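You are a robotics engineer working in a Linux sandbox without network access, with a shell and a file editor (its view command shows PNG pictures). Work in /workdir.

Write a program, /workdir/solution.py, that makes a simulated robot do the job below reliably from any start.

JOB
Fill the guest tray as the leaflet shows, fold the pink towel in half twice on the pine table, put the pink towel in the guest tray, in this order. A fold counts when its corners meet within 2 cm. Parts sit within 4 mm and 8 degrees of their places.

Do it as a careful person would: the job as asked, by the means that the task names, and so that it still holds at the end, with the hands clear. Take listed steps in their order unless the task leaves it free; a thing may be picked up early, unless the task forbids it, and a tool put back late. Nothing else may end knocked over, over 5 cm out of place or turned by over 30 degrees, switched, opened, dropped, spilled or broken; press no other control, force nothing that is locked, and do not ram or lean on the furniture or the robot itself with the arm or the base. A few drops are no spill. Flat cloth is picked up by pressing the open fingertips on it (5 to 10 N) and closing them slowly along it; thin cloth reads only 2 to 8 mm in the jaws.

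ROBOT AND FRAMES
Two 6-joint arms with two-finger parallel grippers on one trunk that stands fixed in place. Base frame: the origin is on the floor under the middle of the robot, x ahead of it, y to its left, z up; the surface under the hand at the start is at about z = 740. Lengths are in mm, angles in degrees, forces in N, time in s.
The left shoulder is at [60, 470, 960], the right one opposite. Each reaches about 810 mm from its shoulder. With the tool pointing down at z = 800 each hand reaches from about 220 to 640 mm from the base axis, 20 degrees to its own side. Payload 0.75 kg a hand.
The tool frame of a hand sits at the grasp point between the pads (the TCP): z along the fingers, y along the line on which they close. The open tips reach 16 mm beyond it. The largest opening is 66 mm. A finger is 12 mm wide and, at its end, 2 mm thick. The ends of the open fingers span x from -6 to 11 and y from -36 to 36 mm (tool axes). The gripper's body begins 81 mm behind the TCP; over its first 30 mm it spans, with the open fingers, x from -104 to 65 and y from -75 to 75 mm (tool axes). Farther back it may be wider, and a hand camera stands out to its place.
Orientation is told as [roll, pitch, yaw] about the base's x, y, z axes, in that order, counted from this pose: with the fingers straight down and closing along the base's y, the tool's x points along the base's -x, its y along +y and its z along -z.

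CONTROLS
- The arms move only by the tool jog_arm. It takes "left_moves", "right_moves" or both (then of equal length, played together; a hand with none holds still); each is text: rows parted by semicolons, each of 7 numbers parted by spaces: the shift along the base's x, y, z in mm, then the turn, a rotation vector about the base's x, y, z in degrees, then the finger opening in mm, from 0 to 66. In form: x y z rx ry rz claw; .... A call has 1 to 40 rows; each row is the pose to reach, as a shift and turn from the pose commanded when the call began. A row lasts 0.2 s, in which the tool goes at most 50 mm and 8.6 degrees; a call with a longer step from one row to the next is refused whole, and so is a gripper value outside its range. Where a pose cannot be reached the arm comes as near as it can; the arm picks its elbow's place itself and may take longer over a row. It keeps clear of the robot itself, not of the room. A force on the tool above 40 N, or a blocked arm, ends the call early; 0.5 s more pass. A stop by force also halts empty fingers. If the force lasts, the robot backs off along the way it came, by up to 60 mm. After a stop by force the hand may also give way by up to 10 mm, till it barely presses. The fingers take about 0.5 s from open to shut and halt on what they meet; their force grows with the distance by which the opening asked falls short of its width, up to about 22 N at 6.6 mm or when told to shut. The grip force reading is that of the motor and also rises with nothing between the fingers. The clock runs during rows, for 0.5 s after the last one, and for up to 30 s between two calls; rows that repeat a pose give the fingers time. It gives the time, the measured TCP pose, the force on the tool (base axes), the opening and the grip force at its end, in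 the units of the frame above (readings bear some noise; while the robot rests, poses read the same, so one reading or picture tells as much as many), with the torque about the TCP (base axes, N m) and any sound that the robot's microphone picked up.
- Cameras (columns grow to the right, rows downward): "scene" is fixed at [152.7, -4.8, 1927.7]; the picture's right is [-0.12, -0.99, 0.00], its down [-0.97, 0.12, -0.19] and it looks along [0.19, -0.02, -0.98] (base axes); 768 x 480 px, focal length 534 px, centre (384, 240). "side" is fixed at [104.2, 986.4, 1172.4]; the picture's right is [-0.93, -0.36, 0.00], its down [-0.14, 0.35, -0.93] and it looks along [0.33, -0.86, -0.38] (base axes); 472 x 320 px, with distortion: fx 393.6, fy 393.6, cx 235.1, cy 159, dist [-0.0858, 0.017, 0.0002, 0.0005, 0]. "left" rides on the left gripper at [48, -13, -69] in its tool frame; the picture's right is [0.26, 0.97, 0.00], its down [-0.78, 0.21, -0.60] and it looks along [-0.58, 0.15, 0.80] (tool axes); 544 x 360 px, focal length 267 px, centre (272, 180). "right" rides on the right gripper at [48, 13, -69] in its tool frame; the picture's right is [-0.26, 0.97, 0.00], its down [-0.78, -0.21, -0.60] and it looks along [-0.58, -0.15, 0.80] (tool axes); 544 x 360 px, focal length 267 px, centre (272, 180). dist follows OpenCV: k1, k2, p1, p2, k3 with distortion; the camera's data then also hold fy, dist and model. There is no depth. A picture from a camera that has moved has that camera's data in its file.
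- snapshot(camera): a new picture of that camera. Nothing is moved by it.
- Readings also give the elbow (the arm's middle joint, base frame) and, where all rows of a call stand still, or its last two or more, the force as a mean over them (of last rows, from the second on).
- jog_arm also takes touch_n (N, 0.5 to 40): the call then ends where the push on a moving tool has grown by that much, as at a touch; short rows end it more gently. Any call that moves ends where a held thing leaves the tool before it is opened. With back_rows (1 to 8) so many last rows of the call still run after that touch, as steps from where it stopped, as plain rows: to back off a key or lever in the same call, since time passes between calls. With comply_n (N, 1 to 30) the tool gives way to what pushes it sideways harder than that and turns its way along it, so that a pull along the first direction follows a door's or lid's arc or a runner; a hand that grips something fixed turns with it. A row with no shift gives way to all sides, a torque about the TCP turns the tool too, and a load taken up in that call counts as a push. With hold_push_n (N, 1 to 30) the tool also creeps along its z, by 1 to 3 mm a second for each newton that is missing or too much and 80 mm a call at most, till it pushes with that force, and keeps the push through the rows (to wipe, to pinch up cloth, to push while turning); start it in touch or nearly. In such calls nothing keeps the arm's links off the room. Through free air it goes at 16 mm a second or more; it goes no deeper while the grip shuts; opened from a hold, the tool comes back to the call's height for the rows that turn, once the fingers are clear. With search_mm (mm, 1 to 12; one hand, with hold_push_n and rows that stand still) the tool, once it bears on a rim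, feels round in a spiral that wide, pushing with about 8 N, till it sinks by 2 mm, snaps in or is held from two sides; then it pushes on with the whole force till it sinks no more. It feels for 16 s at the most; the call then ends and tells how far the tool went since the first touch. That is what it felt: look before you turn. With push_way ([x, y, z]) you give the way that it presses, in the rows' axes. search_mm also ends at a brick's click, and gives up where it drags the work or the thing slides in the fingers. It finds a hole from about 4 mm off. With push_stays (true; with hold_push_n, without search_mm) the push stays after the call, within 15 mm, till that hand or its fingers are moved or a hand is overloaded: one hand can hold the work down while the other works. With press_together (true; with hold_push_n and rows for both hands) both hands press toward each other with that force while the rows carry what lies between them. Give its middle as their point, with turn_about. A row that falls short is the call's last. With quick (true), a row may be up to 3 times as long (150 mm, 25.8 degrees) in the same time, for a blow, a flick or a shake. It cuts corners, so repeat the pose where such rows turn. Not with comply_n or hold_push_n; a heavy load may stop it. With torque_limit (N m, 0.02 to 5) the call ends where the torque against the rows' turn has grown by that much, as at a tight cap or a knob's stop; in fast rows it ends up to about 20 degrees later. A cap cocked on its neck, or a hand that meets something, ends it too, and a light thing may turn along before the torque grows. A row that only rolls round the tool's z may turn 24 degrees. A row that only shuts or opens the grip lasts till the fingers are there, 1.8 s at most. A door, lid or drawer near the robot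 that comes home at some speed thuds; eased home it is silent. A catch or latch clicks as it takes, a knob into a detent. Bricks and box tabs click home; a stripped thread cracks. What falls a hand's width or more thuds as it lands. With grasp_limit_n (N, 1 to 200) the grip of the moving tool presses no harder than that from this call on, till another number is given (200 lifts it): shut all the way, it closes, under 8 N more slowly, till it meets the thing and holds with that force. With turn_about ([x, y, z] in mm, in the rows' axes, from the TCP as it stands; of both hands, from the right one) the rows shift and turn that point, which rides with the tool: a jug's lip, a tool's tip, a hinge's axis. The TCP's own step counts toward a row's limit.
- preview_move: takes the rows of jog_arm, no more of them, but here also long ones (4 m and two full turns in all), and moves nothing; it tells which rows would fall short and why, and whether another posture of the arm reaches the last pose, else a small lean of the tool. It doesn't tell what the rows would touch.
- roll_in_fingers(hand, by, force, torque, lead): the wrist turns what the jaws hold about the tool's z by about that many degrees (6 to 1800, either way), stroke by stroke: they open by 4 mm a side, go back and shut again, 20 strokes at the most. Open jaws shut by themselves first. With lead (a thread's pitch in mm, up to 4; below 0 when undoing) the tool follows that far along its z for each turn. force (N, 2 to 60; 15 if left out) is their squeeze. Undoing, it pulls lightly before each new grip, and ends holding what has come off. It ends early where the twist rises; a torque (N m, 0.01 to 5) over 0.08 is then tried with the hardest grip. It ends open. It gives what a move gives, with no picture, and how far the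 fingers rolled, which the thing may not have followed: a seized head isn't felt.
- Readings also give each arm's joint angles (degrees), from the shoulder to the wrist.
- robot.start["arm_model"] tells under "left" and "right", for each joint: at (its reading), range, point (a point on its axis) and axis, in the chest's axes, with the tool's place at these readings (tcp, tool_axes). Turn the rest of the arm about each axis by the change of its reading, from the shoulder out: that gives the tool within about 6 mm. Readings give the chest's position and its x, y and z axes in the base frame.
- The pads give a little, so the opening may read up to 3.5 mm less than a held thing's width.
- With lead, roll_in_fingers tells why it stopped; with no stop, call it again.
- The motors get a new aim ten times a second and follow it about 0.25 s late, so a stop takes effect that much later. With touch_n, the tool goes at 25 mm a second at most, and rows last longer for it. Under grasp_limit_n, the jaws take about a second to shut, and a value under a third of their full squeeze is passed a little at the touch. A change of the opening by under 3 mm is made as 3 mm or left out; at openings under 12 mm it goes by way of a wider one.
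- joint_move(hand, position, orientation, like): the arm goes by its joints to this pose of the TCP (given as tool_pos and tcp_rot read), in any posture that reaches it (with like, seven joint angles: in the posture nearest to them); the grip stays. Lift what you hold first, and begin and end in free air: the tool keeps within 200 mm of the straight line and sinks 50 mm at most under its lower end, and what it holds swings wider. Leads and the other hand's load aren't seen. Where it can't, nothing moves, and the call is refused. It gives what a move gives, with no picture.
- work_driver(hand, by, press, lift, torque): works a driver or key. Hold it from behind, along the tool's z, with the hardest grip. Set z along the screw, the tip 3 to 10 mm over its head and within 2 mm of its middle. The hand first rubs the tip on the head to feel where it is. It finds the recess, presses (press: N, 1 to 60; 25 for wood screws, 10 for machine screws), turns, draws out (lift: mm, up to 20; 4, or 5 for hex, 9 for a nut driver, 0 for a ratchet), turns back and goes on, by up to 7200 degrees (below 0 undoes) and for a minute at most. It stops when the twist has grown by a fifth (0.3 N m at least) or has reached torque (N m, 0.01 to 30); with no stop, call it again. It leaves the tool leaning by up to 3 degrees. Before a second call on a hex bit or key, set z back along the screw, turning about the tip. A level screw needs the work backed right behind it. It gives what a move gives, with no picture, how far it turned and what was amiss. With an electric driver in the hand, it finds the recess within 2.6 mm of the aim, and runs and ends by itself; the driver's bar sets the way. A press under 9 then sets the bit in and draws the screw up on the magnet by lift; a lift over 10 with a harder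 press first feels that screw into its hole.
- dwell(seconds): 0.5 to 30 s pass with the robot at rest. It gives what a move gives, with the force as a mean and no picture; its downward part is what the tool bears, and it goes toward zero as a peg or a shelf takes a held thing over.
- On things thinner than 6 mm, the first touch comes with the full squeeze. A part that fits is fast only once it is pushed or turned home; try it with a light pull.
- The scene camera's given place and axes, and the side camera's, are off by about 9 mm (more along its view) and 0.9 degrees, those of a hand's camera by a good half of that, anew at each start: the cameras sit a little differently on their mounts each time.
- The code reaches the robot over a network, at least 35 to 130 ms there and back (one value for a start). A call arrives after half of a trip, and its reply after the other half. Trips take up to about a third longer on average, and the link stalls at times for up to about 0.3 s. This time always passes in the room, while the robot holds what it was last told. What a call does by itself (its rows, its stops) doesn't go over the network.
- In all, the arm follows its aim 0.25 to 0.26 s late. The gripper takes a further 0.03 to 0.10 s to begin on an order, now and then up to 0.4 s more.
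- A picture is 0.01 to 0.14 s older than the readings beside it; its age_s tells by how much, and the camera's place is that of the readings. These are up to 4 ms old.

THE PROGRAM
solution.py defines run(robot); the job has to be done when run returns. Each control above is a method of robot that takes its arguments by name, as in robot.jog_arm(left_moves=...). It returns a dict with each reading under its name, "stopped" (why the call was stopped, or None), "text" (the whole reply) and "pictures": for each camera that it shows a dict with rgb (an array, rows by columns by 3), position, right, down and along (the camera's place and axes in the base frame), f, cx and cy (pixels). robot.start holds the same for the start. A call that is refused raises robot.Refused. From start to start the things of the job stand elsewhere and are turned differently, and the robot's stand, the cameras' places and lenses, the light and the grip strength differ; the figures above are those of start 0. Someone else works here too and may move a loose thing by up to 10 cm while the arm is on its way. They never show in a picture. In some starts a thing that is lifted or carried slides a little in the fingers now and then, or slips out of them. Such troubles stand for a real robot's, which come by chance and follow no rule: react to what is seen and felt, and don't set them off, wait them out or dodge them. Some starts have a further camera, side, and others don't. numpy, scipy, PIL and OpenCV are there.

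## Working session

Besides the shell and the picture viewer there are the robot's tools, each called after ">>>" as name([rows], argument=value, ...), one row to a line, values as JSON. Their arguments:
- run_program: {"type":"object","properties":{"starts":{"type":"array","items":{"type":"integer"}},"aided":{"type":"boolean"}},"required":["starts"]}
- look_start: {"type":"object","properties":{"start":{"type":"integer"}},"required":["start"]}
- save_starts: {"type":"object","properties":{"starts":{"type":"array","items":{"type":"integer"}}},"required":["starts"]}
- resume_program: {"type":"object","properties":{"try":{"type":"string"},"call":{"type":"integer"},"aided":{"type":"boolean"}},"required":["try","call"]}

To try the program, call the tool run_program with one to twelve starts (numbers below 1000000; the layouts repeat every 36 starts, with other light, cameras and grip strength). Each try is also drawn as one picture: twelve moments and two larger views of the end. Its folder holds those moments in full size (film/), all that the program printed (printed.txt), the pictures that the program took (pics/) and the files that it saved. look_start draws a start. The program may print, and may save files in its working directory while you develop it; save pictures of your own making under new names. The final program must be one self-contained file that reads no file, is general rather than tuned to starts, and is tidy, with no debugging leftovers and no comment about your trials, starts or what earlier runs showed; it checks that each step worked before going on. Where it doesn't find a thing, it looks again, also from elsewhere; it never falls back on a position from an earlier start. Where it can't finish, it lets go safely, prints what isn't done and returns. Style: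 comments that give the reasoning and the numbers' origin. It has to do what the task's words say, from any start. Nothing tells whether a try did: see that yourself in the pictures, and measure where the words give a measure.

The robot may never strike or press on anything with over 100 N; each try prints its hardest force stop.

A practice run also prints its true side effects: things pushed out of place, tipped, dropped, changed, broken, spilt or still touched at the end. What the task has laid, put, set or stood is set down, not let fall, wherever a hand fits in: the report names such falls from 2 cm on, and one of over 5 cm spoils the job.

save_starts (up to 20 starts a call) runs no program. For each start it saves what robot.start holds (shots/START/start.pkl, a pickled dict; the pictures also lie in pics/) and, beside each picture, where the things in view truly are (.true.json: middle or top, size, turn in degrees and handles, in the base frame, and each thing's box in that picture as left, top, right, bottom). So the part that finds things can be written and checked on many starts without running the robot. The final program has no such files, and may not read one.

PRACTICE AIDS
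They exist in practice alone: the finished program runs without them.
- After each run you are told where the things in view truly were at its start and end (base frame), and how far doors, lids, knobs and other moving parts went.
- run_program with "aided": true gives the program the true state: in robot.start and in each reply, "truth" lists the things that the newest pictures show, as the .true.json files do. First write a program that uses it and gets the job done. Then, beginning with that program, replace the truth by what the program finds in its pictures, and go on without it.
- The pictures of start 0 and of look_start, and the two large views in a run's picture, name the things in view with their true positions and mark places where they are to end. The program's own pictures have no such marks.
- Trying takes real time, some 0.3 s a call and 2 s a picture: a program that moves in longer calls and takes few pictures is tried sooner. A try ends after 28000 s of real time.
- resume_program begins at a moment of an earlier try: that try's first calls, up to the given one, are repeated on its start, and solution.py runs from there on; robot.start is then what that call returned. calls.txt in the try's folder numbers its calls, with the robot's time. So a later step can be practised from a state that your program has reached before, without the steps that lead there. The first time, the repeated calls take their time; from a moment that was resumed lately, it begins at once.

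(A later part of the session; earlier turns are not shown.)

```bash
cd /workdir; cat src/10_motion.py; cat dev/hooks.py dev/show.py
```

```text
import contextlib
import copy
import itertools

import cv2
import numpy as np
from scipy import ndimage, optimize
from scipy.spatial import ConvexHull
from scipy.spatial.transform import Rotation

TABLE_Z = 740.0
UP = np.array([0.0, 0.0, 1.0])


class Failed(Exception):
    """A step that did not work out; the message says which."""


# --------------------------------------------------------------------------
# Geometry and kinematics
# --------------------------------------------------------------------------

DOWN = np.diag([-1.0, 1.0, -1.0])    # tool axes at roll = pitch = yaw = 0
# Link sizes, read off robot.start["arm_model"].
UPPER_ARM = np.array([60.0, 0.0, 300.0])
FOREARM = 300.0
WRIST_TO_TCP = 199.7
TIP = 16.0                           # the fingertips reach this far past the TCP
OPEN = 66.0


def unit(v):
    v = np.asarray(v, float)
    return v / (np.linalg.norm(v, axis=-1, keepdims=True) + 1e-12)


def norm(v):
    return float(np.linalg.norm(v))


def wrap(angle, period=360.0):
    return (angle + period / 2) % period - period / 2


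def heading(v):
    return float(np.degrees(np.arctan2(v[1], v[0])))


def toward(angle):
    a = np.radians(angle)
    return np.array([np.cos(a), np.sin(a), 0.0])


def at_height(p, z):
    return np.array([p[0], p[1], z], float)


def rot_z(angle):
    c, s = np.cos(np.radians(angle)), np.sin(np.radians(angle))
    return np.array([[c, -s, 0], [s, c, 0], [0, 0, 1]])


def rot_y(angle):
    c, s = np.cos(np.radians(angle)), np.sin(np.radians(angle))
    return np.array([[c, 0, s], [0, 1, 0], [-s, 0, c]])


def rot_vec(v):
    return cv2.Rodrigues(np.radians(np.asarray(v, float)))[0]


def turn_between(a, b):
    """Rotation vector in degrees, base axes, that takes axes a to axes b."""
    return Rotation.from_matrix(b @ a.T).as_rotvec(degrees=True)


def tool_axes(yaw, tilt=0.0, spin=0.0):
    """Fingers lean by tilt toward the heading yaw. Without spin they close
    level, across that heading, and the hand's camera looks along it."""
    return rot_z(yaw) @ rot_y(-tilt) @ rot_z(spin) @ DOWN


class Hand:
    """One arm: its kinematics, what has been learnt about its errors, and
    its latest readings."""

    def __init__(self, name, start):
        self.name = name
        self.side = 1 if name == "left" else -1
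        self.shoulder = (np.array(start["arm_model"][name]["point"][1])
                         + start["chest position"])
        self.zero = np.zeros(6)          # true joint angles minus read ones
        self.shift = np.zeros(3)         # the shoulder's true place minus the told one
        self.lag_bias = np.zeros((2, 6))
        self.forward = np.ones(6, int)   # the way that each joint last went
        self.extra = np.zeros(6)         # the lag that lag_band did not foresee, last time in free air
        self.opening = OPEN              # as commanded
        self.read(start)
        self.command = self.q            # the joint angles of the commanded pose
        self.in_step = False             # whether that is known exactly

    def read(self, reply):
        axes = Rotation.from_euler("xyz", reply[self.name + "_tcp_rot"], degrees=True).as_matrix() @ DOWN
        rough = np.delete(reply[self.name + "_joint angles"], 2)
        # The tool's pose is told more finely than the joints, except with the arm straight.
        fine = self.joints(reply[self.name + "_tool_pos"] + self.shift, axes, rough)
        self.q = fine if fine is not None and np.abs(fine - rough).max() < 1 else rough
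        self.width = reply[self.name + "_width"]
        self.force = np.array(reply[self.name + "_contact_force"])

    def chain(self, q):
        """Elbow, wrist, TCP and tool axes at the joint angles q."""
        axes = rot_z(-self.side * q[0]) @ rot_y(q[1])
        elbow = self.shoulder + axes @ UPPER_ARM
        axes = axes @ rot_y(q[2])
        wrist = elbow + FOREARM * axes[:, 2]
        axes = axes @ rot_z(-self.side * q[3]) @ rot_y(q[4]) @ rot_z(-self.side * q[5])
        return elbow, wrist, wrist + WRIST_TO_TCP * axes[:, 2], axes

    def tool(self, q):
        return self.chain(q)[2:]

    def joints(self, p, axes, like=None):
        """Joint angles for a tool pose, elbow up, or None beyond the reach."""
        w = np.asarray(p) - WRIST_TO_TCP * axes[:, 2] - self.shoulder
        d, upper = norm(w), norm(UPPER_ARM)
        if not 60 < d < upper + FOREARM:
            return None
        aim = np.degrees(np.arctan2(norm(w[:2]), w[2]))
        lift = aim - np.degrees(np.arccos((upper ** 2 + d * d - FOREARM ** 2) / (2 * upper * d))
                                + np.arctan2(UPPER_ARM[0], UPPER_ARM[2]))
        fore = aim + np.degrees(np.arccos((FOREARM ** 2 + d * d - upper ** 2) / (2 * FOREARM * d)))
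        m = (rot_z(heading(w)) @ rot_y(fore)).T @ axes
        roll, pitch = heading(m[:, 2]), np.degrees(np.arccos(np.clip(m[2, 2], -1, 1)))
        spin = heading(((rot_z(roll) @ rot_y(pitch)).T @ m)[:, 0])
        s = -self.side
        q = np.array([s * heading(w), lift, fore - lift, s * roll, pitch, s * spin])
        if like is not None and abs(wrap(q[3] - like[3])) > 90:
            q[3:] = wrap(q[3] + 180), -q[4], wrap(q[5] + 180)    # the mirrored wrist
        return q

    def can_reach(self, p, axes):
        """Within the joint ranges of arm_model by a margin, and off the
        straight elbow and straight wrist, where small moves need large turns."""
        q = self.joints(p, axes)
        if q is None:
            return False
        q = q - self.zero
        return bool(-45 < q[1] < 66 and 42 < q[2] < 160 and abs(q[3]) < 100
                    and 10 < q[4] < 120 and abs(q[5]) < 168)

    def can_pass(self, p, axes):
        """Whether rows may lead through this pose. Near a straight wrist the arm would flip over."""
        q = self.joints(p, axes)
        return q is None or bool(q[2] < 165 and abs(q[3]) < 110 and q[4] > 9)

    def leaned(self, p, axes):
        """These tool axes, leant away from the shoulder no more than it takes
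        to bring p within reach. The wrist then comes up to 200 mm nearer."""
        outward = unit(np.asarray(p) - self.shoulder)
        pivot = unit(np.cross(axes[:, 2], outward))
        for angle in np.arange(0, np.degrees(np.arccos(np.clip(axes[:, 2] @ outward, -1, 1))) + 1):
            leant = rot_vec(angle * pivot) @ axes
            q = self.joints(p, leant)
            if q is not None and q[1] - self.zero[1] < 67.5 and q[2] > 39:
                return leant
        raise Failed("the %s hand cannot reach %s" % (self.name, np.round(p)))

    def pose(self):
        """Where the TCP truly is, and the tool's axes."""
        return self.tool(self.q + self.zero)

    @property
    def place(self):
        return self.pose()[0]

    @property
    def axes(self):
        return self.pose()[1]

    def bearing(self, p):
        return heading(np.asarray(p)[:2] - self.shoulder[:2])

    def between(self, a, b, t):
        """A fraction t of the way from pose a to pose b. The tool turns the
        way round that keeps the wrist off its stop, which lies straight back."""
        first, last = (wrap(heading(axes[:, 1]) - 90 - self.bearing(p)) + self.bearing(p) for p, axes in (a[:2], b[:2]))
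        rest = turn_between(rot_z(last - first) @ a[1], b[1])
        return a[0] + t * (b[0] - a[0]), rot_vec(t * rest) @ rot_z(t * (last - first)) @ a[1]

    def lag_band(self, q):
        """Command minus angle at which each joint slides backward (row 0) and
        forward (row 1). Measured by stepping the joints to and fro; the
        shoulder's share grows with the lever of the arm's weight."""
        elbow, wrist = self.chain(q)[:2]
        lever = norm((elbow - self.shoulder)[:2]) + norm((wrist - self.shoulder)[:2])
        return self.lag_bias + [[-0.17, -0.5 - 0.0033 * lever, -0.6, -0.17, -0.33, -0.12],
                                [0.17, 0.3 - 0.00103 * lever, 0.18, 0.17, 0.02, 0.2]]


def blend(a, b, t):
    """The pose a fraction t of the straight way from pose a to pose b."""
    return a[0] + t * (np.asarray(b[0]) - a[0]), rot_vec(t * turn_between(a[1], b[1])) @ a[1]


def rows_needed(a, b, step, turn=7.0):
    return max(1, int(np.ceil(max(norm(np.asarray(b[0]) - a[0]) / step, norm(turn_between(a[1], b[1])) / turn))))


class Rig:
    """Moves the hands through true poses and takes pictures."""

    def __init__(self, robot):
        self.robot = robot
        self.left, self.right = Hand("left", robot.start), Hand("right", robot.start)
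        self.hands = (self.left, self.right)
        self.stopped, self.short = None, False

    def order(self, control, **arguments):
        try:
            reply = control(**arguments)
        except self.robot.Refused as refusal:
            raise Failed(str(refusal)) from None
        for hand in self.hands:
            hand.read(reply)
        self.stopped = reply["stopped"]
        self.short = "hand out of reach" in reply["text"]    # which ends the call for both hands
        self.time = reply["time"]

    def jump(self, hand, p, axes):
        """Go by the joints to a pose in free air. Unlike the rows, this order
        is absolute, so afterwards the commanded pose is known exactly."""
        command = hand.joints(p, hand.leaned(p, axes)) - hand.zero
        p, axes = hand.tool(command)
        angles = Rotation.from_matrix(axes @ DOWN).as_euler("xyz", degrees=True)
        self.order(self.robot.joint_move, hand=hand.name, position=(p - hand.shift).tolist(),
                   orientation=angles.tolist(), like=np.insert(command, 2, 0).tolist())
        hand.command, hand.in_step, hand.extra = command, not self.stopped, np.zeros(6)

    def play(self, paths, free=True, **options):
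        """Run each hand through its list of poses, one pose a row; a third
        entry in a pose sets the opening. Every joint is commanded ahead of
        its aim by the lag at which it begins to slide, since the dead band
        would otherwise cost up to 25 mm at the tool. `free` says that nothing
        is touched, so that the lag at the end can be learnt from."""
        commands, ends, each = {}, {}, np.arange(6)
        for hand, path in paths.items():
            q, last = hand.q, hand.place
            commands[hand] = [(*hand.tool(hand.command), hand.opening)]
            for pose in path:
                aim = hand.joints(pose[0], hand.leaned(pose[0], pose[1]), q + hand.zero) - hand.zero
                # Turning back costs more in accuracy than a quarter of a degree is worth.
                goes = np.abs(aim - q) > np.where((aim > q) == hand.forward, 0.1, 0.25)
                hand.forward, q = np.where(goes, aim > q, hand.forward), np.where(goes, aim, q)
                hand.extra, last = hand.extra * np.exp(-norm(pose[0] - last) / 200), pose[0]
                command = aim + hand.lag_band(aim)[hand.forward, each] + hand.extra
                commands[hand].append((*hand.tool(command), pose[2] if len(pose) > 2 else commands[hand][-1][2]))
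            ends[hand] = (command, np.abs(aim - hand.q) > 1)
        self.send(commands, options)
        for hand, (command, moved) in ends.items():
            hand.command = command
            if self.stopped:
                # The command was cut short and has been set to where the tool is.
                hand.command, hand.in_step = hand.q, False
            elif self.short or options.get("hold_push_n"):
                # The robot has changed the command, to keep clear of itself or to keep up the push.
                hand.command, hand.in_step = hand.q + hand.lag_band(hand.q)[hand.forward, each], False
            elif free:
                unforeseen = command - hand.q - hand.lag_band(hand.q)[hand.forward, each]
                if hand.in_step:
                    learnt = 0.2 * moved * np.clip(unforeseen, -0.6, 0.6)
                    hand.lag_bias[hand.forward, each] += learnt
                else:    # most likely the command was not what it was taken for
                    learnt = 0.7 * moved * unforeseen
                    hand.command = command - learnt
                hand.extra = np.clip(unforeseen - learnt, -1.5, 1.5)

    def send(self, commands, options):
        """Send lists of commanded poses, each beginning with the present one."""
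        fine = {hand: poses[:1] for hand, poses in commands.items()}
        stretch = 3 if options.get("quick") else 1
        for k in range(1, len(next(iter(commands.values())))):
            # A row may go 50 mm and 8.6 degrees at most.
            n = max(rows_needed(c[k - 1], c[k], 49 * stretch, 8.4 * stretch) for c in commands.values())
            for hand, c in commands.items():
                fine[hand] += [(*blend(c[k - 1], c[k], i / n), c[k][2]) for i in range(1, n + 1)]
        for first in range(0, len(next(iter(fine.values()))) - 1, 40):
            rows = {}
            for hand, poses in fine.items():
                p0, axes0, _ = poses[first]
                part = poses[first + 1:first + 41]
                rows[hand.name + "_moves"] = "; ".join(
                    " ".join("%.3f" % v for v in (*(p - p0), *turn_between(axes0, axes), opening))
                    for p, axes, opening in part)
                hand.opening = part[-1][2]
            self.order(self.robot.jog_arm, **rows, **options)
            if self.stopped:
                return

    def move(self, goals, step=35.0, free=True, **options):
        """Move in straight lines through each hand's list of poses, the hands
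        in step, by about `step` mm a row, easing into the last pose."""
        paths = {hand: [] for hand in goals}
        last = {hand: hand.pose() for hand in goals}
        legs = len(next(iter(goals.values())))
        for k in range(legs):
            n = max(rows_needed(last[hand], poses[k], step) for hand, poses in goals.items())
            parts = np.arange(1, n + 1) / n
            if k == legs - 1 and max(norm(poses[k][0] - last[hand][0]) for hand, poses in goals.items()) > 12 * n:
                parts = np.insert(parts, n - 1, 1 - 0.3 / n)
            for hand, poses in goals.items():
                paths[hand] += [blend(last[hand], poses[k], t) + tuple(poses[k][2:]) for t in parts]
                last[hand] = poses[k]
        self.play(paths, free, **options)

    def expect(self, goals):
        """Make sure that the last move ran to its end and got there."""
        if self.stopped:
            raise Failed(self.stopped)
        for hand, pose in goals.items():
            if norm(hand.place - pose[0]) > 25:
                raise Failed("the %s hand fell short of its aim" % hand.name)

    def approach(self, hand, pose):
        """Come down onto a pose from 16 mm above and a little aside, so that
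        the shoulder's joints and the elbow all arrive in a definite direction."""
        wrist = pose[0] - WRIST_TO_TCP * pose[1][:, 2] - hand.shoulder
        aside = rot_z(heading(wrist)) @ [4.5 if wrist[2] > 0 else -4.5, 4, 0]
        self.play({hand: [(pose[0] + height * UP + share * aside, pose[1])
                          for height, share in ((14, 1), (16, 1), (9, 0.5), (3, 0), (0, 0))]})

    def settle(self, hand, pose, within=1.0, tries=3):
        """Approach a pose again until the hand is no further off than `within`,
        or twice that in height; returns how far off it is. A joint that turns back
        for a small step misses by up to 5 mm, but the same approach repeats to 0.7 mm."""
        for left in range(tries, -1, -1):
            off = norm((hand.place - pose[0]) * [1, 1, 0.5])
            if off <= within or not left:
                return off
            self.approach(hand, pose)

    def grip(self, openings, rows=1, relax=False, **options):
        """Change the openings evenly over some rows. The arms keep their push or,
        to relax, give it up. The gripper leaves out steps of under 3 mm."""
        commands, ends = {}, {}
        for hand, opening in openings.items():
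            ends[hand] = hand.q + hand.lag_band(hand.q).mean(0) if relax else hand.command
            first = np.clip(hand.width if opening > hand.opening else hand.opening, 0, OPEN)
            commands[hand] = [(*hand.tool(hand.command), hand.opening)] + [(*hand.tool(ends[hand]), hand.opening)] * relax
            commands[hand] += [(*hand.tool(ends[hand]), w) for w in np.linspace(first, opening, rows + 1)[1:]]
        self.send(commands, options)
        for hand, command in ends.items():
            hand.command, hand.in_step = (hand.q, False) if self.stopped else (command, hand.in_step)

# ---- dev hooks
import pickle, time, traceback, os
np.set_printoptions(linewidth=200,suppress=True,precision=1)
_log=open(os.environ.get('LOGFILE','log.txt'),'w')
def log(*a): print(*a,file=_log,flush=True)
def truth(r,name='pink towel'):
    for t in r.get('truth',[]):
        if t['name']==name and 'top' not in t: return t
class _Rec(list):
    f=None
    def append(s,e):
        if 'LOGFILE' not in os.environ:
            s.f=s.f or open('log.pkl','wb'); pickle.dump(e,s.f); s.f.flush()
        list.append(s,None)
REC=_Rec(); TRUTH={}; CALLS=[]
class Recorder:
    def __init__(s,robot): s.r=robot; s.start=robot.start; s.Refused=robot.Refused; CALLS.append(('start',{},robot.start))
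    def __getattr__(s,n):
        def f(**k):
            r=getattr(s.r,n)(**k); CALLS.append((n,k,{a:b for a,b in r.items() if a!='pictures'}))
            for t in r.get('truth') or []:
                if 'top' not in t: TRUTH[t['name']]=t
            if r.get('stopped'): log('STOP',r['stopped'])
            return r
        return f
def _rec_look(self,name):
    r=self.rig.robot.snapshot(camera=name); h=self.cameras[name].holder
    REC.append(dict(cam=name,pic=r['pictures'][name],q=h and h.q.copy(),width=h and h.width,truth=r.get('truth'),time=getattr(self.rig,'time',0)))
    log('LOOK',len(REC)-1,name,'t=%.1f'%getattr(self.rig,'time',0),'call',len(CALLS)-1)
    return self.take_in(name,r['pictures'][name])
World.look=_rec_look
def err(t):
    T=TRUTH.get(t.name)
    if T is None or t.local is None: return ''
    p,A=t.pose(); c=p+A[:,2]*t.solid[:,2].max()/2
    return 'err %s%s tilt %.1f/%s'%(c-T['centre'],' yaw %.1f'%wrap(t.yaw-T['yaw']-90,180) if 'soap' in t.name or 'tray' in t.name else '',np.degrees(np.arccos(min(1,A[2,2]))),T.get('tilt'))
_fit=World.fit; ONFIT=[]
def _log_fit(self,view,thing,*a,**k):
    self.last=None; ok=_fit(self,view,thing,*a,**k); L=self.last
    if L: log('   fit',thing.name,ok,'%d/%d/%d chi %.1f sd %.2f'%(L['good'].sum(),L['shown'].sum(),len(L['good']),L['chi'],L['misfit'][L['good']].std() if L['good'].any() else 9),err(thing) if ok else '')
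    for f in ONFIT: f(self,view,thing,ok,L)
    return ok
World.fit=_log_fit
def guarded(main):
    def run(robot):
        try: main(Recorder(robot))
        except Failed as e: print('FAILED',e); log('FAILED',e)
        except Exception as e: log(traceback.format_exc()); print('CRASH',repr(e)[:200])
        finally:
            if 'LOGFILE' not in os.environ: pickle.dump(CALLS,open('calls.pkl','wb'))
    return run
# checkpoints for resume_program
class _P(pickle.Pickler):
    def persistent_id(s,o):
        if isinstance(o,Recorder): return ('robot','')
        if isinstance(o,type) and globals().get(o.__name__) is o and o.__module__==Table.__module__: return ('class',o.__name__)
class _U(pickle.Unpickler):
    def persistent_load(s,p): return s.robot if p[0]=='robot' else globals()[p[1]]
BASE=[0]
def checkpoint(name,obj):
    n=BASE[0]+len(CALLS)-1; log('CHECKPOINT',name,'call',n,'t',obj.rig.time)
    if 'LOGFILE' not in os.environ:
        with open('ck_%s.pkl'%name,'wb') as f: _P(f).dump((n,obj))
def restore(robot,path):
    u=_U(open(path,'rb')); u.robot=robot; n,obj=u.load(); BASE[0]=n; return obj
def film(T,*cams):
    for c in cams:
        if c=='side' and not getattr(T,'side',True): continue
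        try: r=T.rig.robot.snapshot(camera=c)
        except T.rig.robot.Refused: T.side=False; continue
        h=T.world.cameras[c].holder if c!='side' else None
        REC.append(dict(cam=c,pic=r['pictures'][c],q=h and h.q.copy(),width=h and h.width,truth=r.get('truth'),time=T.rig.time))
    t=TRUTH.get('pink towel'); L,R=T.rig.hands
    log('FILM',len(REC)-1,'t%.0f'%T.rig.time,t and (np.int32(t['own_corners']).tolist(),t['lies_open']),'L',L.place.round(),L.width,'R',R.place.round(),R.width)
    return t and np.array(t['own_corners'])
def corners_(): return np.array(TRUTH['pink towel']['own_corners']) if 'pink towel' in TRUTH else None
def cerr(corner):
    c=corners_()
    if c is None: return ''
    d=corner.place-c; d=d[np.linalg.norm(d[:,:2],axis=1)<35]
    return 'err %s'%np.int32(d.round()).tolist()
def show(T,n):
    if 'pink towel' in TRUTH and not n.startswith(('STEP','strung','tri')): film(T,'scene')
    c=corners_(); t=''
    if c is not None:
        D=np.linalg.norm((c[:,None]-c)[...,:2],axis=2); o=np.argsort(c[:,2]+1e3*(c[:,1]>c[:,1].min()+120)); c=c[o]
        t='open %.2f '%TRUTH['pink towel']['lies_open']
        if D.max()<70: t+='stack %s %s max %.0f'%(np.int32(c[0]).tolist(),np.int32(c[1:]-c[0]).tolist(),D.max())
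        elif np.sort(D,1)[:,1].max()<60: t+='pairs %s %s'%(np.int32(c[1]-c[0]).tolist(),np.int32(c[3]-c[2]).tolist())
        else: t+=str(np.int32(c).tolist())
    log(n,'t%.0f'%T.rig.time,t,[h.width for h in T.rig.hands])
```

```bash
cd /workdir; cat src/40_table.py src/80_run.py; diff dev/src_0540/70_towel.py src/70_towel.py
```

```text
# --------------------------------------------------------------------------
# The table: what stands on it, and how the hands get about above it
# --------------------------------------------------------------------------

CELL = 4.0
CORNER = np.array([120.0, -800.0])       # of the map, whose rows run along x
GROUND = np.stack(np.meshgrid(CORNER[0] + CELL * np.arange(200), CORNER[1] + CELL * np.arange(400), [TABLE_Z],
                              indexing="ij"), -1)[:, :, 0]
HEAP_HEIGHT, LEAFLET_HEIGHT = 65.0, 270.0


def cells(points):
    """The map's (row, column) under each point."""
    return tuple(np.clip(((points[..., :2] - CORNER) / CELL).round().astype(int), 0, np.array(GROUND.shape[:2]) - 1).T)


def hull_mask(rows, columns):
    mask = np.zeros(GROUND.shape[:2], np.uint8)
    return cv2.fillConvexPoly(mask, cv2.convexHull(np.stack([columns, rows], 1).astype(np.int32)), 1) > 0


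def gripper_points(hand, width):
    """Points all over the gripper, in tool axes: the fingers, the underside
    of the body as the robot's description gives it, and the camera."""
    fingers = [finger_section(side, width, back) for side in (-1, 1) for back in (0, 8, 16, 25, 35, 50, 65, 80, 97)]
    body = [[x, y, -81] for x in np.linspace(-104, 65, 12) for y in np.linspace(-75, 75, 11) if abs(y) < 35 or abs(x) < 45]
    camera = np.array(list(itertools.product((-16, 0, 16), repeat=3))) + [54, -14 * hand.side, -74]
    return np.vstack(fingers + [body, camera, ring(-120, 55)[::2], ring(-160, 50)[::2]])


class Table:
    """Keeps a map of heights and moves the hands clear of it."""

    def __init__(self, robot):
        self.rig = Rig(robot)
        self.world = World(self.rig)
        self.things = self.world.things
        self.tray = self.things["guest tray"]
        self.top = self.towel = self.leaflet = np.zeros(GROUND.shape[:2], bool)

    def heights(self, without=(), margin=8.0, heap=HEAP_HEIGHT):
        """The height of what is in the way at each cell, widened by a margin."""
        heights = np.maximum(self.towel * heap, self.leaflet * LEAFLET_HEIGHT)
        for thing in self.things.values():
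            if thing.local is not None and thing not in without and not thing.holder:
                own = hull_mask(*cells(thing.corners())) * (thing.corners()[:, 2].max() - TABLE_Z)
                for middle, half in (BOARD, TOWEL_BAY) if thing is self.tray else ():
                    own[hull_mask(*cells((ring(0, *half, 1) + middle) @ thing.local[1].T + thing.place))] = middle[2]
                heights = np.maximum(heights, own)
        size = 2 * int(margin / CELL) + 1
        return TABLE_Z + cv2.dilate(heights, cv2.getStructuringElement(cv2.MORPH_ELLIPSE, (size, size)))

    def bulk(self, hand):
        """The gripper and what it holds, as points in tool axes."""
        held = [thing.solid @ thing.local[1].T + thing.local[0] for thing in self.things.values() if thing.holder is hand]
        return np.vstack([gripper_points(hand, hand.width)] + held)

    @staticmethod
    def clearance(points, pose, heights):
        points = points @ pose[1].T + pose[0]
        return (points[:, 2] - heights[cells(points)]).min()

    def route(self, hand, goal, clear, heights):
        """Three poses on one level that lead to over the goal. The level is as
        low as is safe, and a load goes round tall things, so that it falls least if it slips."""
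        points, start = self.bulk(hand), hand.pose()
        half = hand.between(start, goal, 0.5)

        def through(via):
            poses = [blend(a, b, t) for a, b in ((start, via), (via, goal)) for t in np.linspace(0, 1, 25)]
            level = max(pose[0][2] + clear - self.clearance(points, pose, heights) for pose in poses)
            poses = [raised(pose, max(0, level - pose[0][2])) for pose in poses]
            awkward = sum(not hand.can_pass(*pose) for pose in poses[2:-2:3])
            return level + 0.1 * (norm(via[0] - start[0]) + norm(goal[0] - via[0])) + 1000 * awkward, [poses[0], poses[25], poses[-1]]

        routes = [through(half)]
        if routes[0][0] > 1500 or any(thing.holder is hand for thing in self.things.values()):
            spots = GROUND[::10, ::10][ndimage.binary_erosion(self.top, iterations=8)[::10, ::10]] + (half[0][2] - TABLE_Z) * UP
            routes += [through((spot, half[1])) for spot in spots
                       if norm(spot - half[0]) < 0.6 * norm(goal[0] - start[0]) and hand.can_reach(spot, half[1])]
        return min(routes, key=lambda route: route[0])[1]

    def travel(self, goals, clear=15.0, step=40.0):
        """Bring each hand to its pose: straight up, across, and straight down."""
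        heights = self.heights(margin=16)
        self.rig.move({hand: self.route(hand, goal, clear, heights) + [goal] for hand, goal in goals.items()}, step)
        self.rig.expect(goals)

    def park(self, *hands):
        """Beside the shoulders, where the arms hide nothing from the scene camera."""
        goals = {hand: (np.array([230, 630 * hand.side, 1020.0]), tool_axes(20 * hand.side))
                 for hand in hands or self.rig.hands}
        away = {hand: goal for hand, goal in goals.items() if norm(hand.place - goal[0]) > 40}
        if away:
            heights = self.heights(margin=16)
            self.rig.move({hand: self.route(hand, goal, 40, heights) + [goal] for hand, goal in away.items()}, 48)
        for hand, goal in goals.items():
            if not hand.in_step or norm(hand.place - goal[0]) > 40 or abs(hand.q[3]) > 90:
                self.rig.jump(hand, *goal)

    def overview(self):
        """Park, and map the table from the scene camera. Returns the view."""
        self.park()
        view = self.world.look("scene")
        uv = view.project(GROUND)
        wood, pink, white = ((sample(view.likeness(colour), uv) > 0.5) & view.within(uv, 0) for colour in ("wood", "pink", "white"))
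        self.top = hull_mask(*np.nonzero(blobs(ndimage.binary_opening(wood, iterations=3))[0]))
        self.towel = np.any(blobs(ndimage.binary_opening(pink, iterations=2), 100) + [np.zeros_like(pink)], axis=0)
        self.world.heap = hull_mask(*np.nonzero(self.towel)) if self.towel.any() else self.towel
        # The leaflet is the one white thing on the table of over 100 square centimetres.
        sheets = blobs(ndimage.binary_opening(white & ndimage.binary_erosion(self.top, iterations=3)), 10000 / CELL ** 2)
        self.leaflet = hull_mask(*np.nonzero(sheets[0])) if sheets else np.zeros_like(white)
        return view

    def look_pose(self, hand, target, tool, distance):
        """A pose with these tool axes from which the target shows just beyond the fingertips."""
        eye, axes = self.world.cameras[hand.name].local
        return target - tool @ (eye + distance * axes @ unit([0, -0.3, 1])), tool

    def follow(self, view, thing, near=None):
        """Fit a thing where it was, or else find it where it has got to. To the
        scene camera a bottle is 14 px wide, so its colour in the old place will do."""
        if thing.local is not None and (self.world.fit(view, thing) or not view.hand and view.shows(thing)):
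            return True
        return self.world.find(view, thing, near)

    def tour(self, first=None):
        """Views of the hands' cameras from all over the table, beginning at a place."""
        spots = [np.array([x, y, TABLE_Z]) for y in range(-500, 501, 250) for x in (400, 640)]
        if first is not None:
            spots = [first] + sorted(spots, key=lambda spot: norm(spot - first))
        for spot in spots:
            hand = self.rig.left if spot[1] > 0 else self.rig.right
            self.park(*(other for other in self.rig.hands if other is not hand))
            self.travel({hand: self.look_pose(hand, spot, tool_axes(hand.bearing(spot), 10), 340)}, 50)
            yield self.world.look(hand.name)

    def search(self, thing):
        if not any(self.follow(view, thing) for view in self.tour(thing.local and thing.place)):
            raise Failed("the %s is not to be seen" % thing.name)

    def survey(self):
        """Find the things, then let each hand look at them from several sides,
        which tells the filter the arm's errors."""
        rig, world = self.rig, self.world
        for hand in rig.hands:
            rig.jump(hand, at_height(hand.place, max(hand.place[2], 1020)), hand.axes)
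        view = self.overview()
        for thing in self.things.values():
            world.find(view, thing)
        for thing in (self.tray, self.things["tumbler"]):
            if thing.local is None:
                self.search(thing)
        parts = [thing.place for thing in self.things.values() if thing is not self.tray and thing.local is not None]
        targets = {rig.left: np.mean(parts, axis=0), rig.right: self.tray.place}
        with_fingers = set()
        for turn, tilt, distance in ((0, 0, 360), (55, 12, 340), (10, -18, 300), (-55, 10, 340), (-10, 32, 330)):
            poses = {hand: self.look_pose(hand, target, tool_axes(hand.bearing(target) + turn * hand.side, tilt), distance)
                     for hand, target in targets.items()}
            self.travel(poses, 50)
            for hand in rig.hands:
                view = world.look(hand.name)
                if hand not in with_fingers and world.find_fingers(view):
                    with_fingers.add(hand)
                for thing in self.things.values():
                    if thing.local is not None:
                        world.fit(view, thing, least=0.35)
        if len(with_fingers) < 2:
            raise Failed("a hand's camera does not show its fingers")


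# --------------------------------------------------------------------------
# The job
# --------------------------------------------------------------------------

def run(robot):
    table = Table(robot)
    filler, folder = Filler(table), Folder(table)
    nothing = "the tray is not filled, and the towel is neither folded nor in the tray"
    # The last step only looks, unless the towel has disturbed a part.
    for step, worker, undone in ((table.survey, filler, nothing), (filler.fill, filler, nothing),
                                 (folder.work, folder, "the towel does not lie folded in the tray"),
                                 (filler.fill, filler, "a part has left its place in the tray")):
        try:
            step()
        except Failed as failure:
            with contextlib.suppress(Failed):
                worker.recover()
                table.park()
            print("Not done: %s (%s)." % (undone, failure))
            return
    print("Done: the tray is filled, and the folded towel lies in it.")
11c11
< STRIP_DEPTH, EDGE_DEPTH, TIP_DEPTH, PACKET_DEPTH = 30.0, 38.0, 40.0, 56.0
---
> STRIP_DEPTH, EDGE_DEPTH, TIP_DEPTH = 30.0, 38.0, 40.0
15,18c15,20
< # The pinch of the packet, row by row: opening, added lean, and height of the outer tip. While the
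< # inner tip rests on the 20 mm stack, the outer one first stays down to catch the lowest layer.
< # Then it rises; going on underneath, it would fold that layer under.
< PACKET_STROKE = ((66, 2.5, 0), (56, 6, 0), (46, 10, 0), (38, 7, 4), (30, 3, 8), (22, 0, 10), (14, 0, 11), (7, 0, 12), (0, 0, 14))
---
> # The pinch of the packet, row by row: how far inside the lowest layer's edge and how high the outer
> # fingertip is, the added lean, and the opening. An edge clings to the tip that pushes it, and pushed along
> # the table it would crumple. So the tip goes the way of a page being turned, toward the waiting inner finger.
> PAGE_TURN = ((-18, 0, 11, 66), (-5, -1, 9, 63), (6, 0, 9, 60), (9, 11, 5, 56), (14, 22, 0, 50), (21, 29, 0, 42),
>              (28, 32, 0, 32), (33, 32, 0, 22), (37, 32, 0, 12), (39, 32, 0, 4), (39, 32, 0, 0), (39, 32, 0, 0))
> PAGE_DEPTH, PAGE_HEIGHT = PAGE_TURN[-1][:2]
31,33c33,35
< def closing(opening):
<     """The stroke that pinches one or two layers: the jaws just shut along the table."""
<     return [(width, 0, 0) for width in np.linspace(opening, 0, 9)]
---
> def leant(axes, inward, lean):
>     """These tool axes, with the fingers pointing so much more inward."""
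>     return rot_vec(lean * np.cross(inward, UP)) @ axes
36,37c38,39
< def stroke_poses(pin, inward, axes, stroke, floor=1.0):
<     """The rows of a stroke, through which the inner fingertip stays over the pin."""
---
> def page_turn(edge, inward, axes, floor):
>     """The poses of PAGE_TURN at an edge that lies so high over the table."""
39,41c41,44
<     for opening, lean, height in stroke:
<         leant = rot_vec(lean * np.cross(inward, UP)) @ axes
<         poses.append((*over(pin - inward * abs(leant[:, 1] @ inward) * opening / 2, leant, floor + height, opening), opening))
---
>     for depth, height, lean, opening in PAGE_TURN:
>         tool = leant(axes, inward, lean)
>         middle = edge + (depth + abs(tool[:, 1] @ inward) * opening / 2) * inward
>         poses.append((*over(middle, tool, floor + height, opening), opening))
55c58
<         return rot_vec(lean * np.cross(self.inward, UP)) @ tool_axes(heading(self.inward) + 90 * way * self.flip, tilt)
---
>         return leant(tool_axes(heading(self.inward) + 90 * way * self.flip, tilt), self.inward, lean)
109c112
<     def pinch(self, holds, depth, stroke, force=7.0):
---
>     def pinch(self, holds, depth, opening, force=7.0):
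114c117,118
<         rows = {hand: stroke_poses(edge + depth * inward, inward, axes, stroke) for hand, (edge, inward, axes) in holds.items()}
---
>         rows = {hand: [(*over(edge + (depth - abs(axes[:, 1] @ inward) * width / 2) * inward, axes, 1, width), width)
>                        for width in np.linspace(opening, 0, 9)] for hand, (edge, inward, axes) in holds.items()}
173c177
<                 self.pinch({hand: (tip, inward, chosen[0])}, TIP_DEPTH, closing(56))
---
>                 self.pinch({hand: (tip, inward, chosen[0])}, TIP_DEPTH, 56)
306c310
<         self.pinch({taker: (edge, inward, taking)}, TIP_DEPTH, closing(56))
---
>         self.pinch({taker: (edge, inward, taking)}, TIP_DEPTH, 56)
325c329
<         return Stance(edge + (26.5 + 1.5 * hand.side) * inward - 1 * LEFT, inward, (-15, -10), height=16)
---
>         return Stance(edge + 31 * inward - 5 * LEFT, inward, (-15, -10), height=16)
338c342
<         self.pinch({hand: (*self.near_edge(hand, corner), plans[hand][0]) for hand, corner in held.items()}, EDGE_DEPTH, closing(48))
---
>         self.pinch({hand: (*self.near_edge(hand, corner), plans[hand][0]) for hand, corner in held.items()}, EDGE_DEPTH, 48)
343c347
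<             ok=[shape.has(corner, 45) for corner in lower.values()]
---
>             ok=[shape.has(corner, 45) or shape.hides(corner) for corner in lower.values()]
379d382
<             # Carrying shifts the upper layers outward by about 10 mm, so they are laid 5 mm short.
381c384
<                     Stance(target + 30 * back, back, (15, 10, 5, 0, -5, -10), -1, height=18))
---
>                     Stance(target + 22 * back, back, (15, 10, 5, 0, -5, -10), -1, height=18))
388c391
<         self.pinch({left: (*corners[3].beside(0, ASIDE), taking)}, STRIP_DEPTH, closing(44), 5)
---
>         self.pinch({left: (*corners[3].beside(0, ASIDE), taking)}, STRIP_DEPTH, 44, 5)
394a398,419
>     def turn_up(self, hand, edge, inward, axes):
>         """Get all four layers of the packet's open end between the fingers."""
>         rig, first = self.rig, page_turn(edge, inward, axes, 0)[0]
>         self.table.travel({hand: (*raised(first, 45), OPEN)}, 20)
>         rig.approach(hand, raised(first, 3))
>         # The tip has to meet the lowest layer, 6 mm thick, so the table is felt first.
>         rig.play({hand: [first] * 5}, False, hold_push_n=3, push_way=[0, 0, -1])
>         poses = page_turn(edge, inward, axes, hand.place[2] - first[0][2])
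>         rig.jump(hand, *raised(poses[0], 20))
>         rig.approach(hand, raised(poses[0], 1))
>         rig.play({hand: poses[1:]}, False)
>         log('  closed',[(hand.width,round((tips(hand)-edge)@inward),round(tips(hand)[2]-740))],'floor %.1f'%(poses[0][0][2]-first[0][2]))
>         self.check(hand)
>         if hand.width < 7.0:                 # each layer reads about 2 mm
>             self.turn_down(hand, poses, inward)
>             raise Failed("a layer of the towel has slipped out")
> 
>     def turn_down(self, hand, poses, inward):
>         """Go back through these poses of the page turn, till the end lies, and draw the hand off."""
>         self.rig.play({hand: poses[:3:-1]}, False)
>         self.rig.move({hand: [(hand.place - back * inward + up * UP, hand.axes) for back, up in ((18, 6), (30, 60))]}, 12, free=False)
> 
401,404c426,428
<             # The end falls 43 mm behind the fingers. It is laid a little far, so that they can open short of the wall.
<             spot = tray.place + tray.pose()[1] @ (TOWEL_BAY[0] + [47 - LENGTH / 4, WIDTH / 4 + 2 - ASIDE, 0])
<             return (Stance(edge + PACKET_DEPTH * inward, inward, (15,), height=14), Stance(edge + 25 * inward, inward, (20,), opening=OPEN),
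<                     Stance(spot, level(tray.pose()[1][:, 0]), (15, 10, 5), height=22))
---
>             spot = tray.place + tray.pose()[1] @ (TOWEL_BAY[0] + [PAGE_DEPTH - LENGTH / 4, WIDTH / 4 + 2 - ASIDE, 0])
>             return (Stance(edge + PAGE_DEPTH * inward, inward, (15,), height=PAGE_HEIGHT), Stance(edge + 25 * inward, inward, (22,), opening=OPEN),
>                     Stance(spot, level(tray.pose()[1][:, 0]), (15, 10, 5), height=PAGE_HEIGHT))
406a431,432
>         # From aslant, the lowest layer's edge shows under the others.
>         self.inspect({right: (corner, leant(self.plan(right, *stances())[0], stances()[0].inward, 30))})
410c436
<         self.pinch({right: (edge, inward, taking)}, PACKET_DEPTH, PACKET_STROKE, 6)
---
>         self.turn_up(right, edge + 5 * self.mishaps * inward, inward, taking)
413,414c439,440
<         self.haul({right: [over(start + 30 * inward, upright, 120), over(start + 100 * inward, upright, 230)]}, 20)
<         self.haul({right: [over(spot + 165 * ahead, laying, 232)]}, 22)
---
>         self.haul({right: [over(start + 30 * inward, upright, 120), over(start + 100 * inward, upright, 245)]}, 20)
>         self.haul({right: [over(spot + 165 * ahead, laying, 250)]}, 22)
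417,419c443,446
<         self.rig.play({right: [over(spot + along * ahead, laying, POCKET_Z + height)
<                                for along, height in ((120, 180), (75, 135), (45, 100), (25, 75))]}, False, quick=True)
<         self.haul({right: [over(spot + along * ahead, laying, POCKET_Z + height) for along, height in ((5, 40), (0, 17))]}, 20)
---
>         low = POCKET_Z + PAGE_HEIGHT
>         self.rig.play({right: [over(spot + along * ahead, laying, low + height)
>                                for along, height in ((120, 163), (75, 118), (45, 83), (25, 58))]}, False, quick=True)
>         self.haul({right: [over(spot + along * ahead, laying, low + height) for along, height in ((5, 20), (0, 0))]}, 20)
421,422c448
<         self.rig.play({right: stroke_poses(spot, ahead, laying, PACKET_STROKE[-3:1:-1], POCKET_Z + 4)}, False)
<         self.rig.move({right: [(right.place - 12 * ahead + 18 * UP, right.axes), (right.place - 30 * ahead + 70 * UP, right.axes)]}, 10)
---
>         self.turn_down(right, page_turn(spot - PAGE_DEPTH * ahead, ahead, laying, POCKET_Z + 1), ahead)
```

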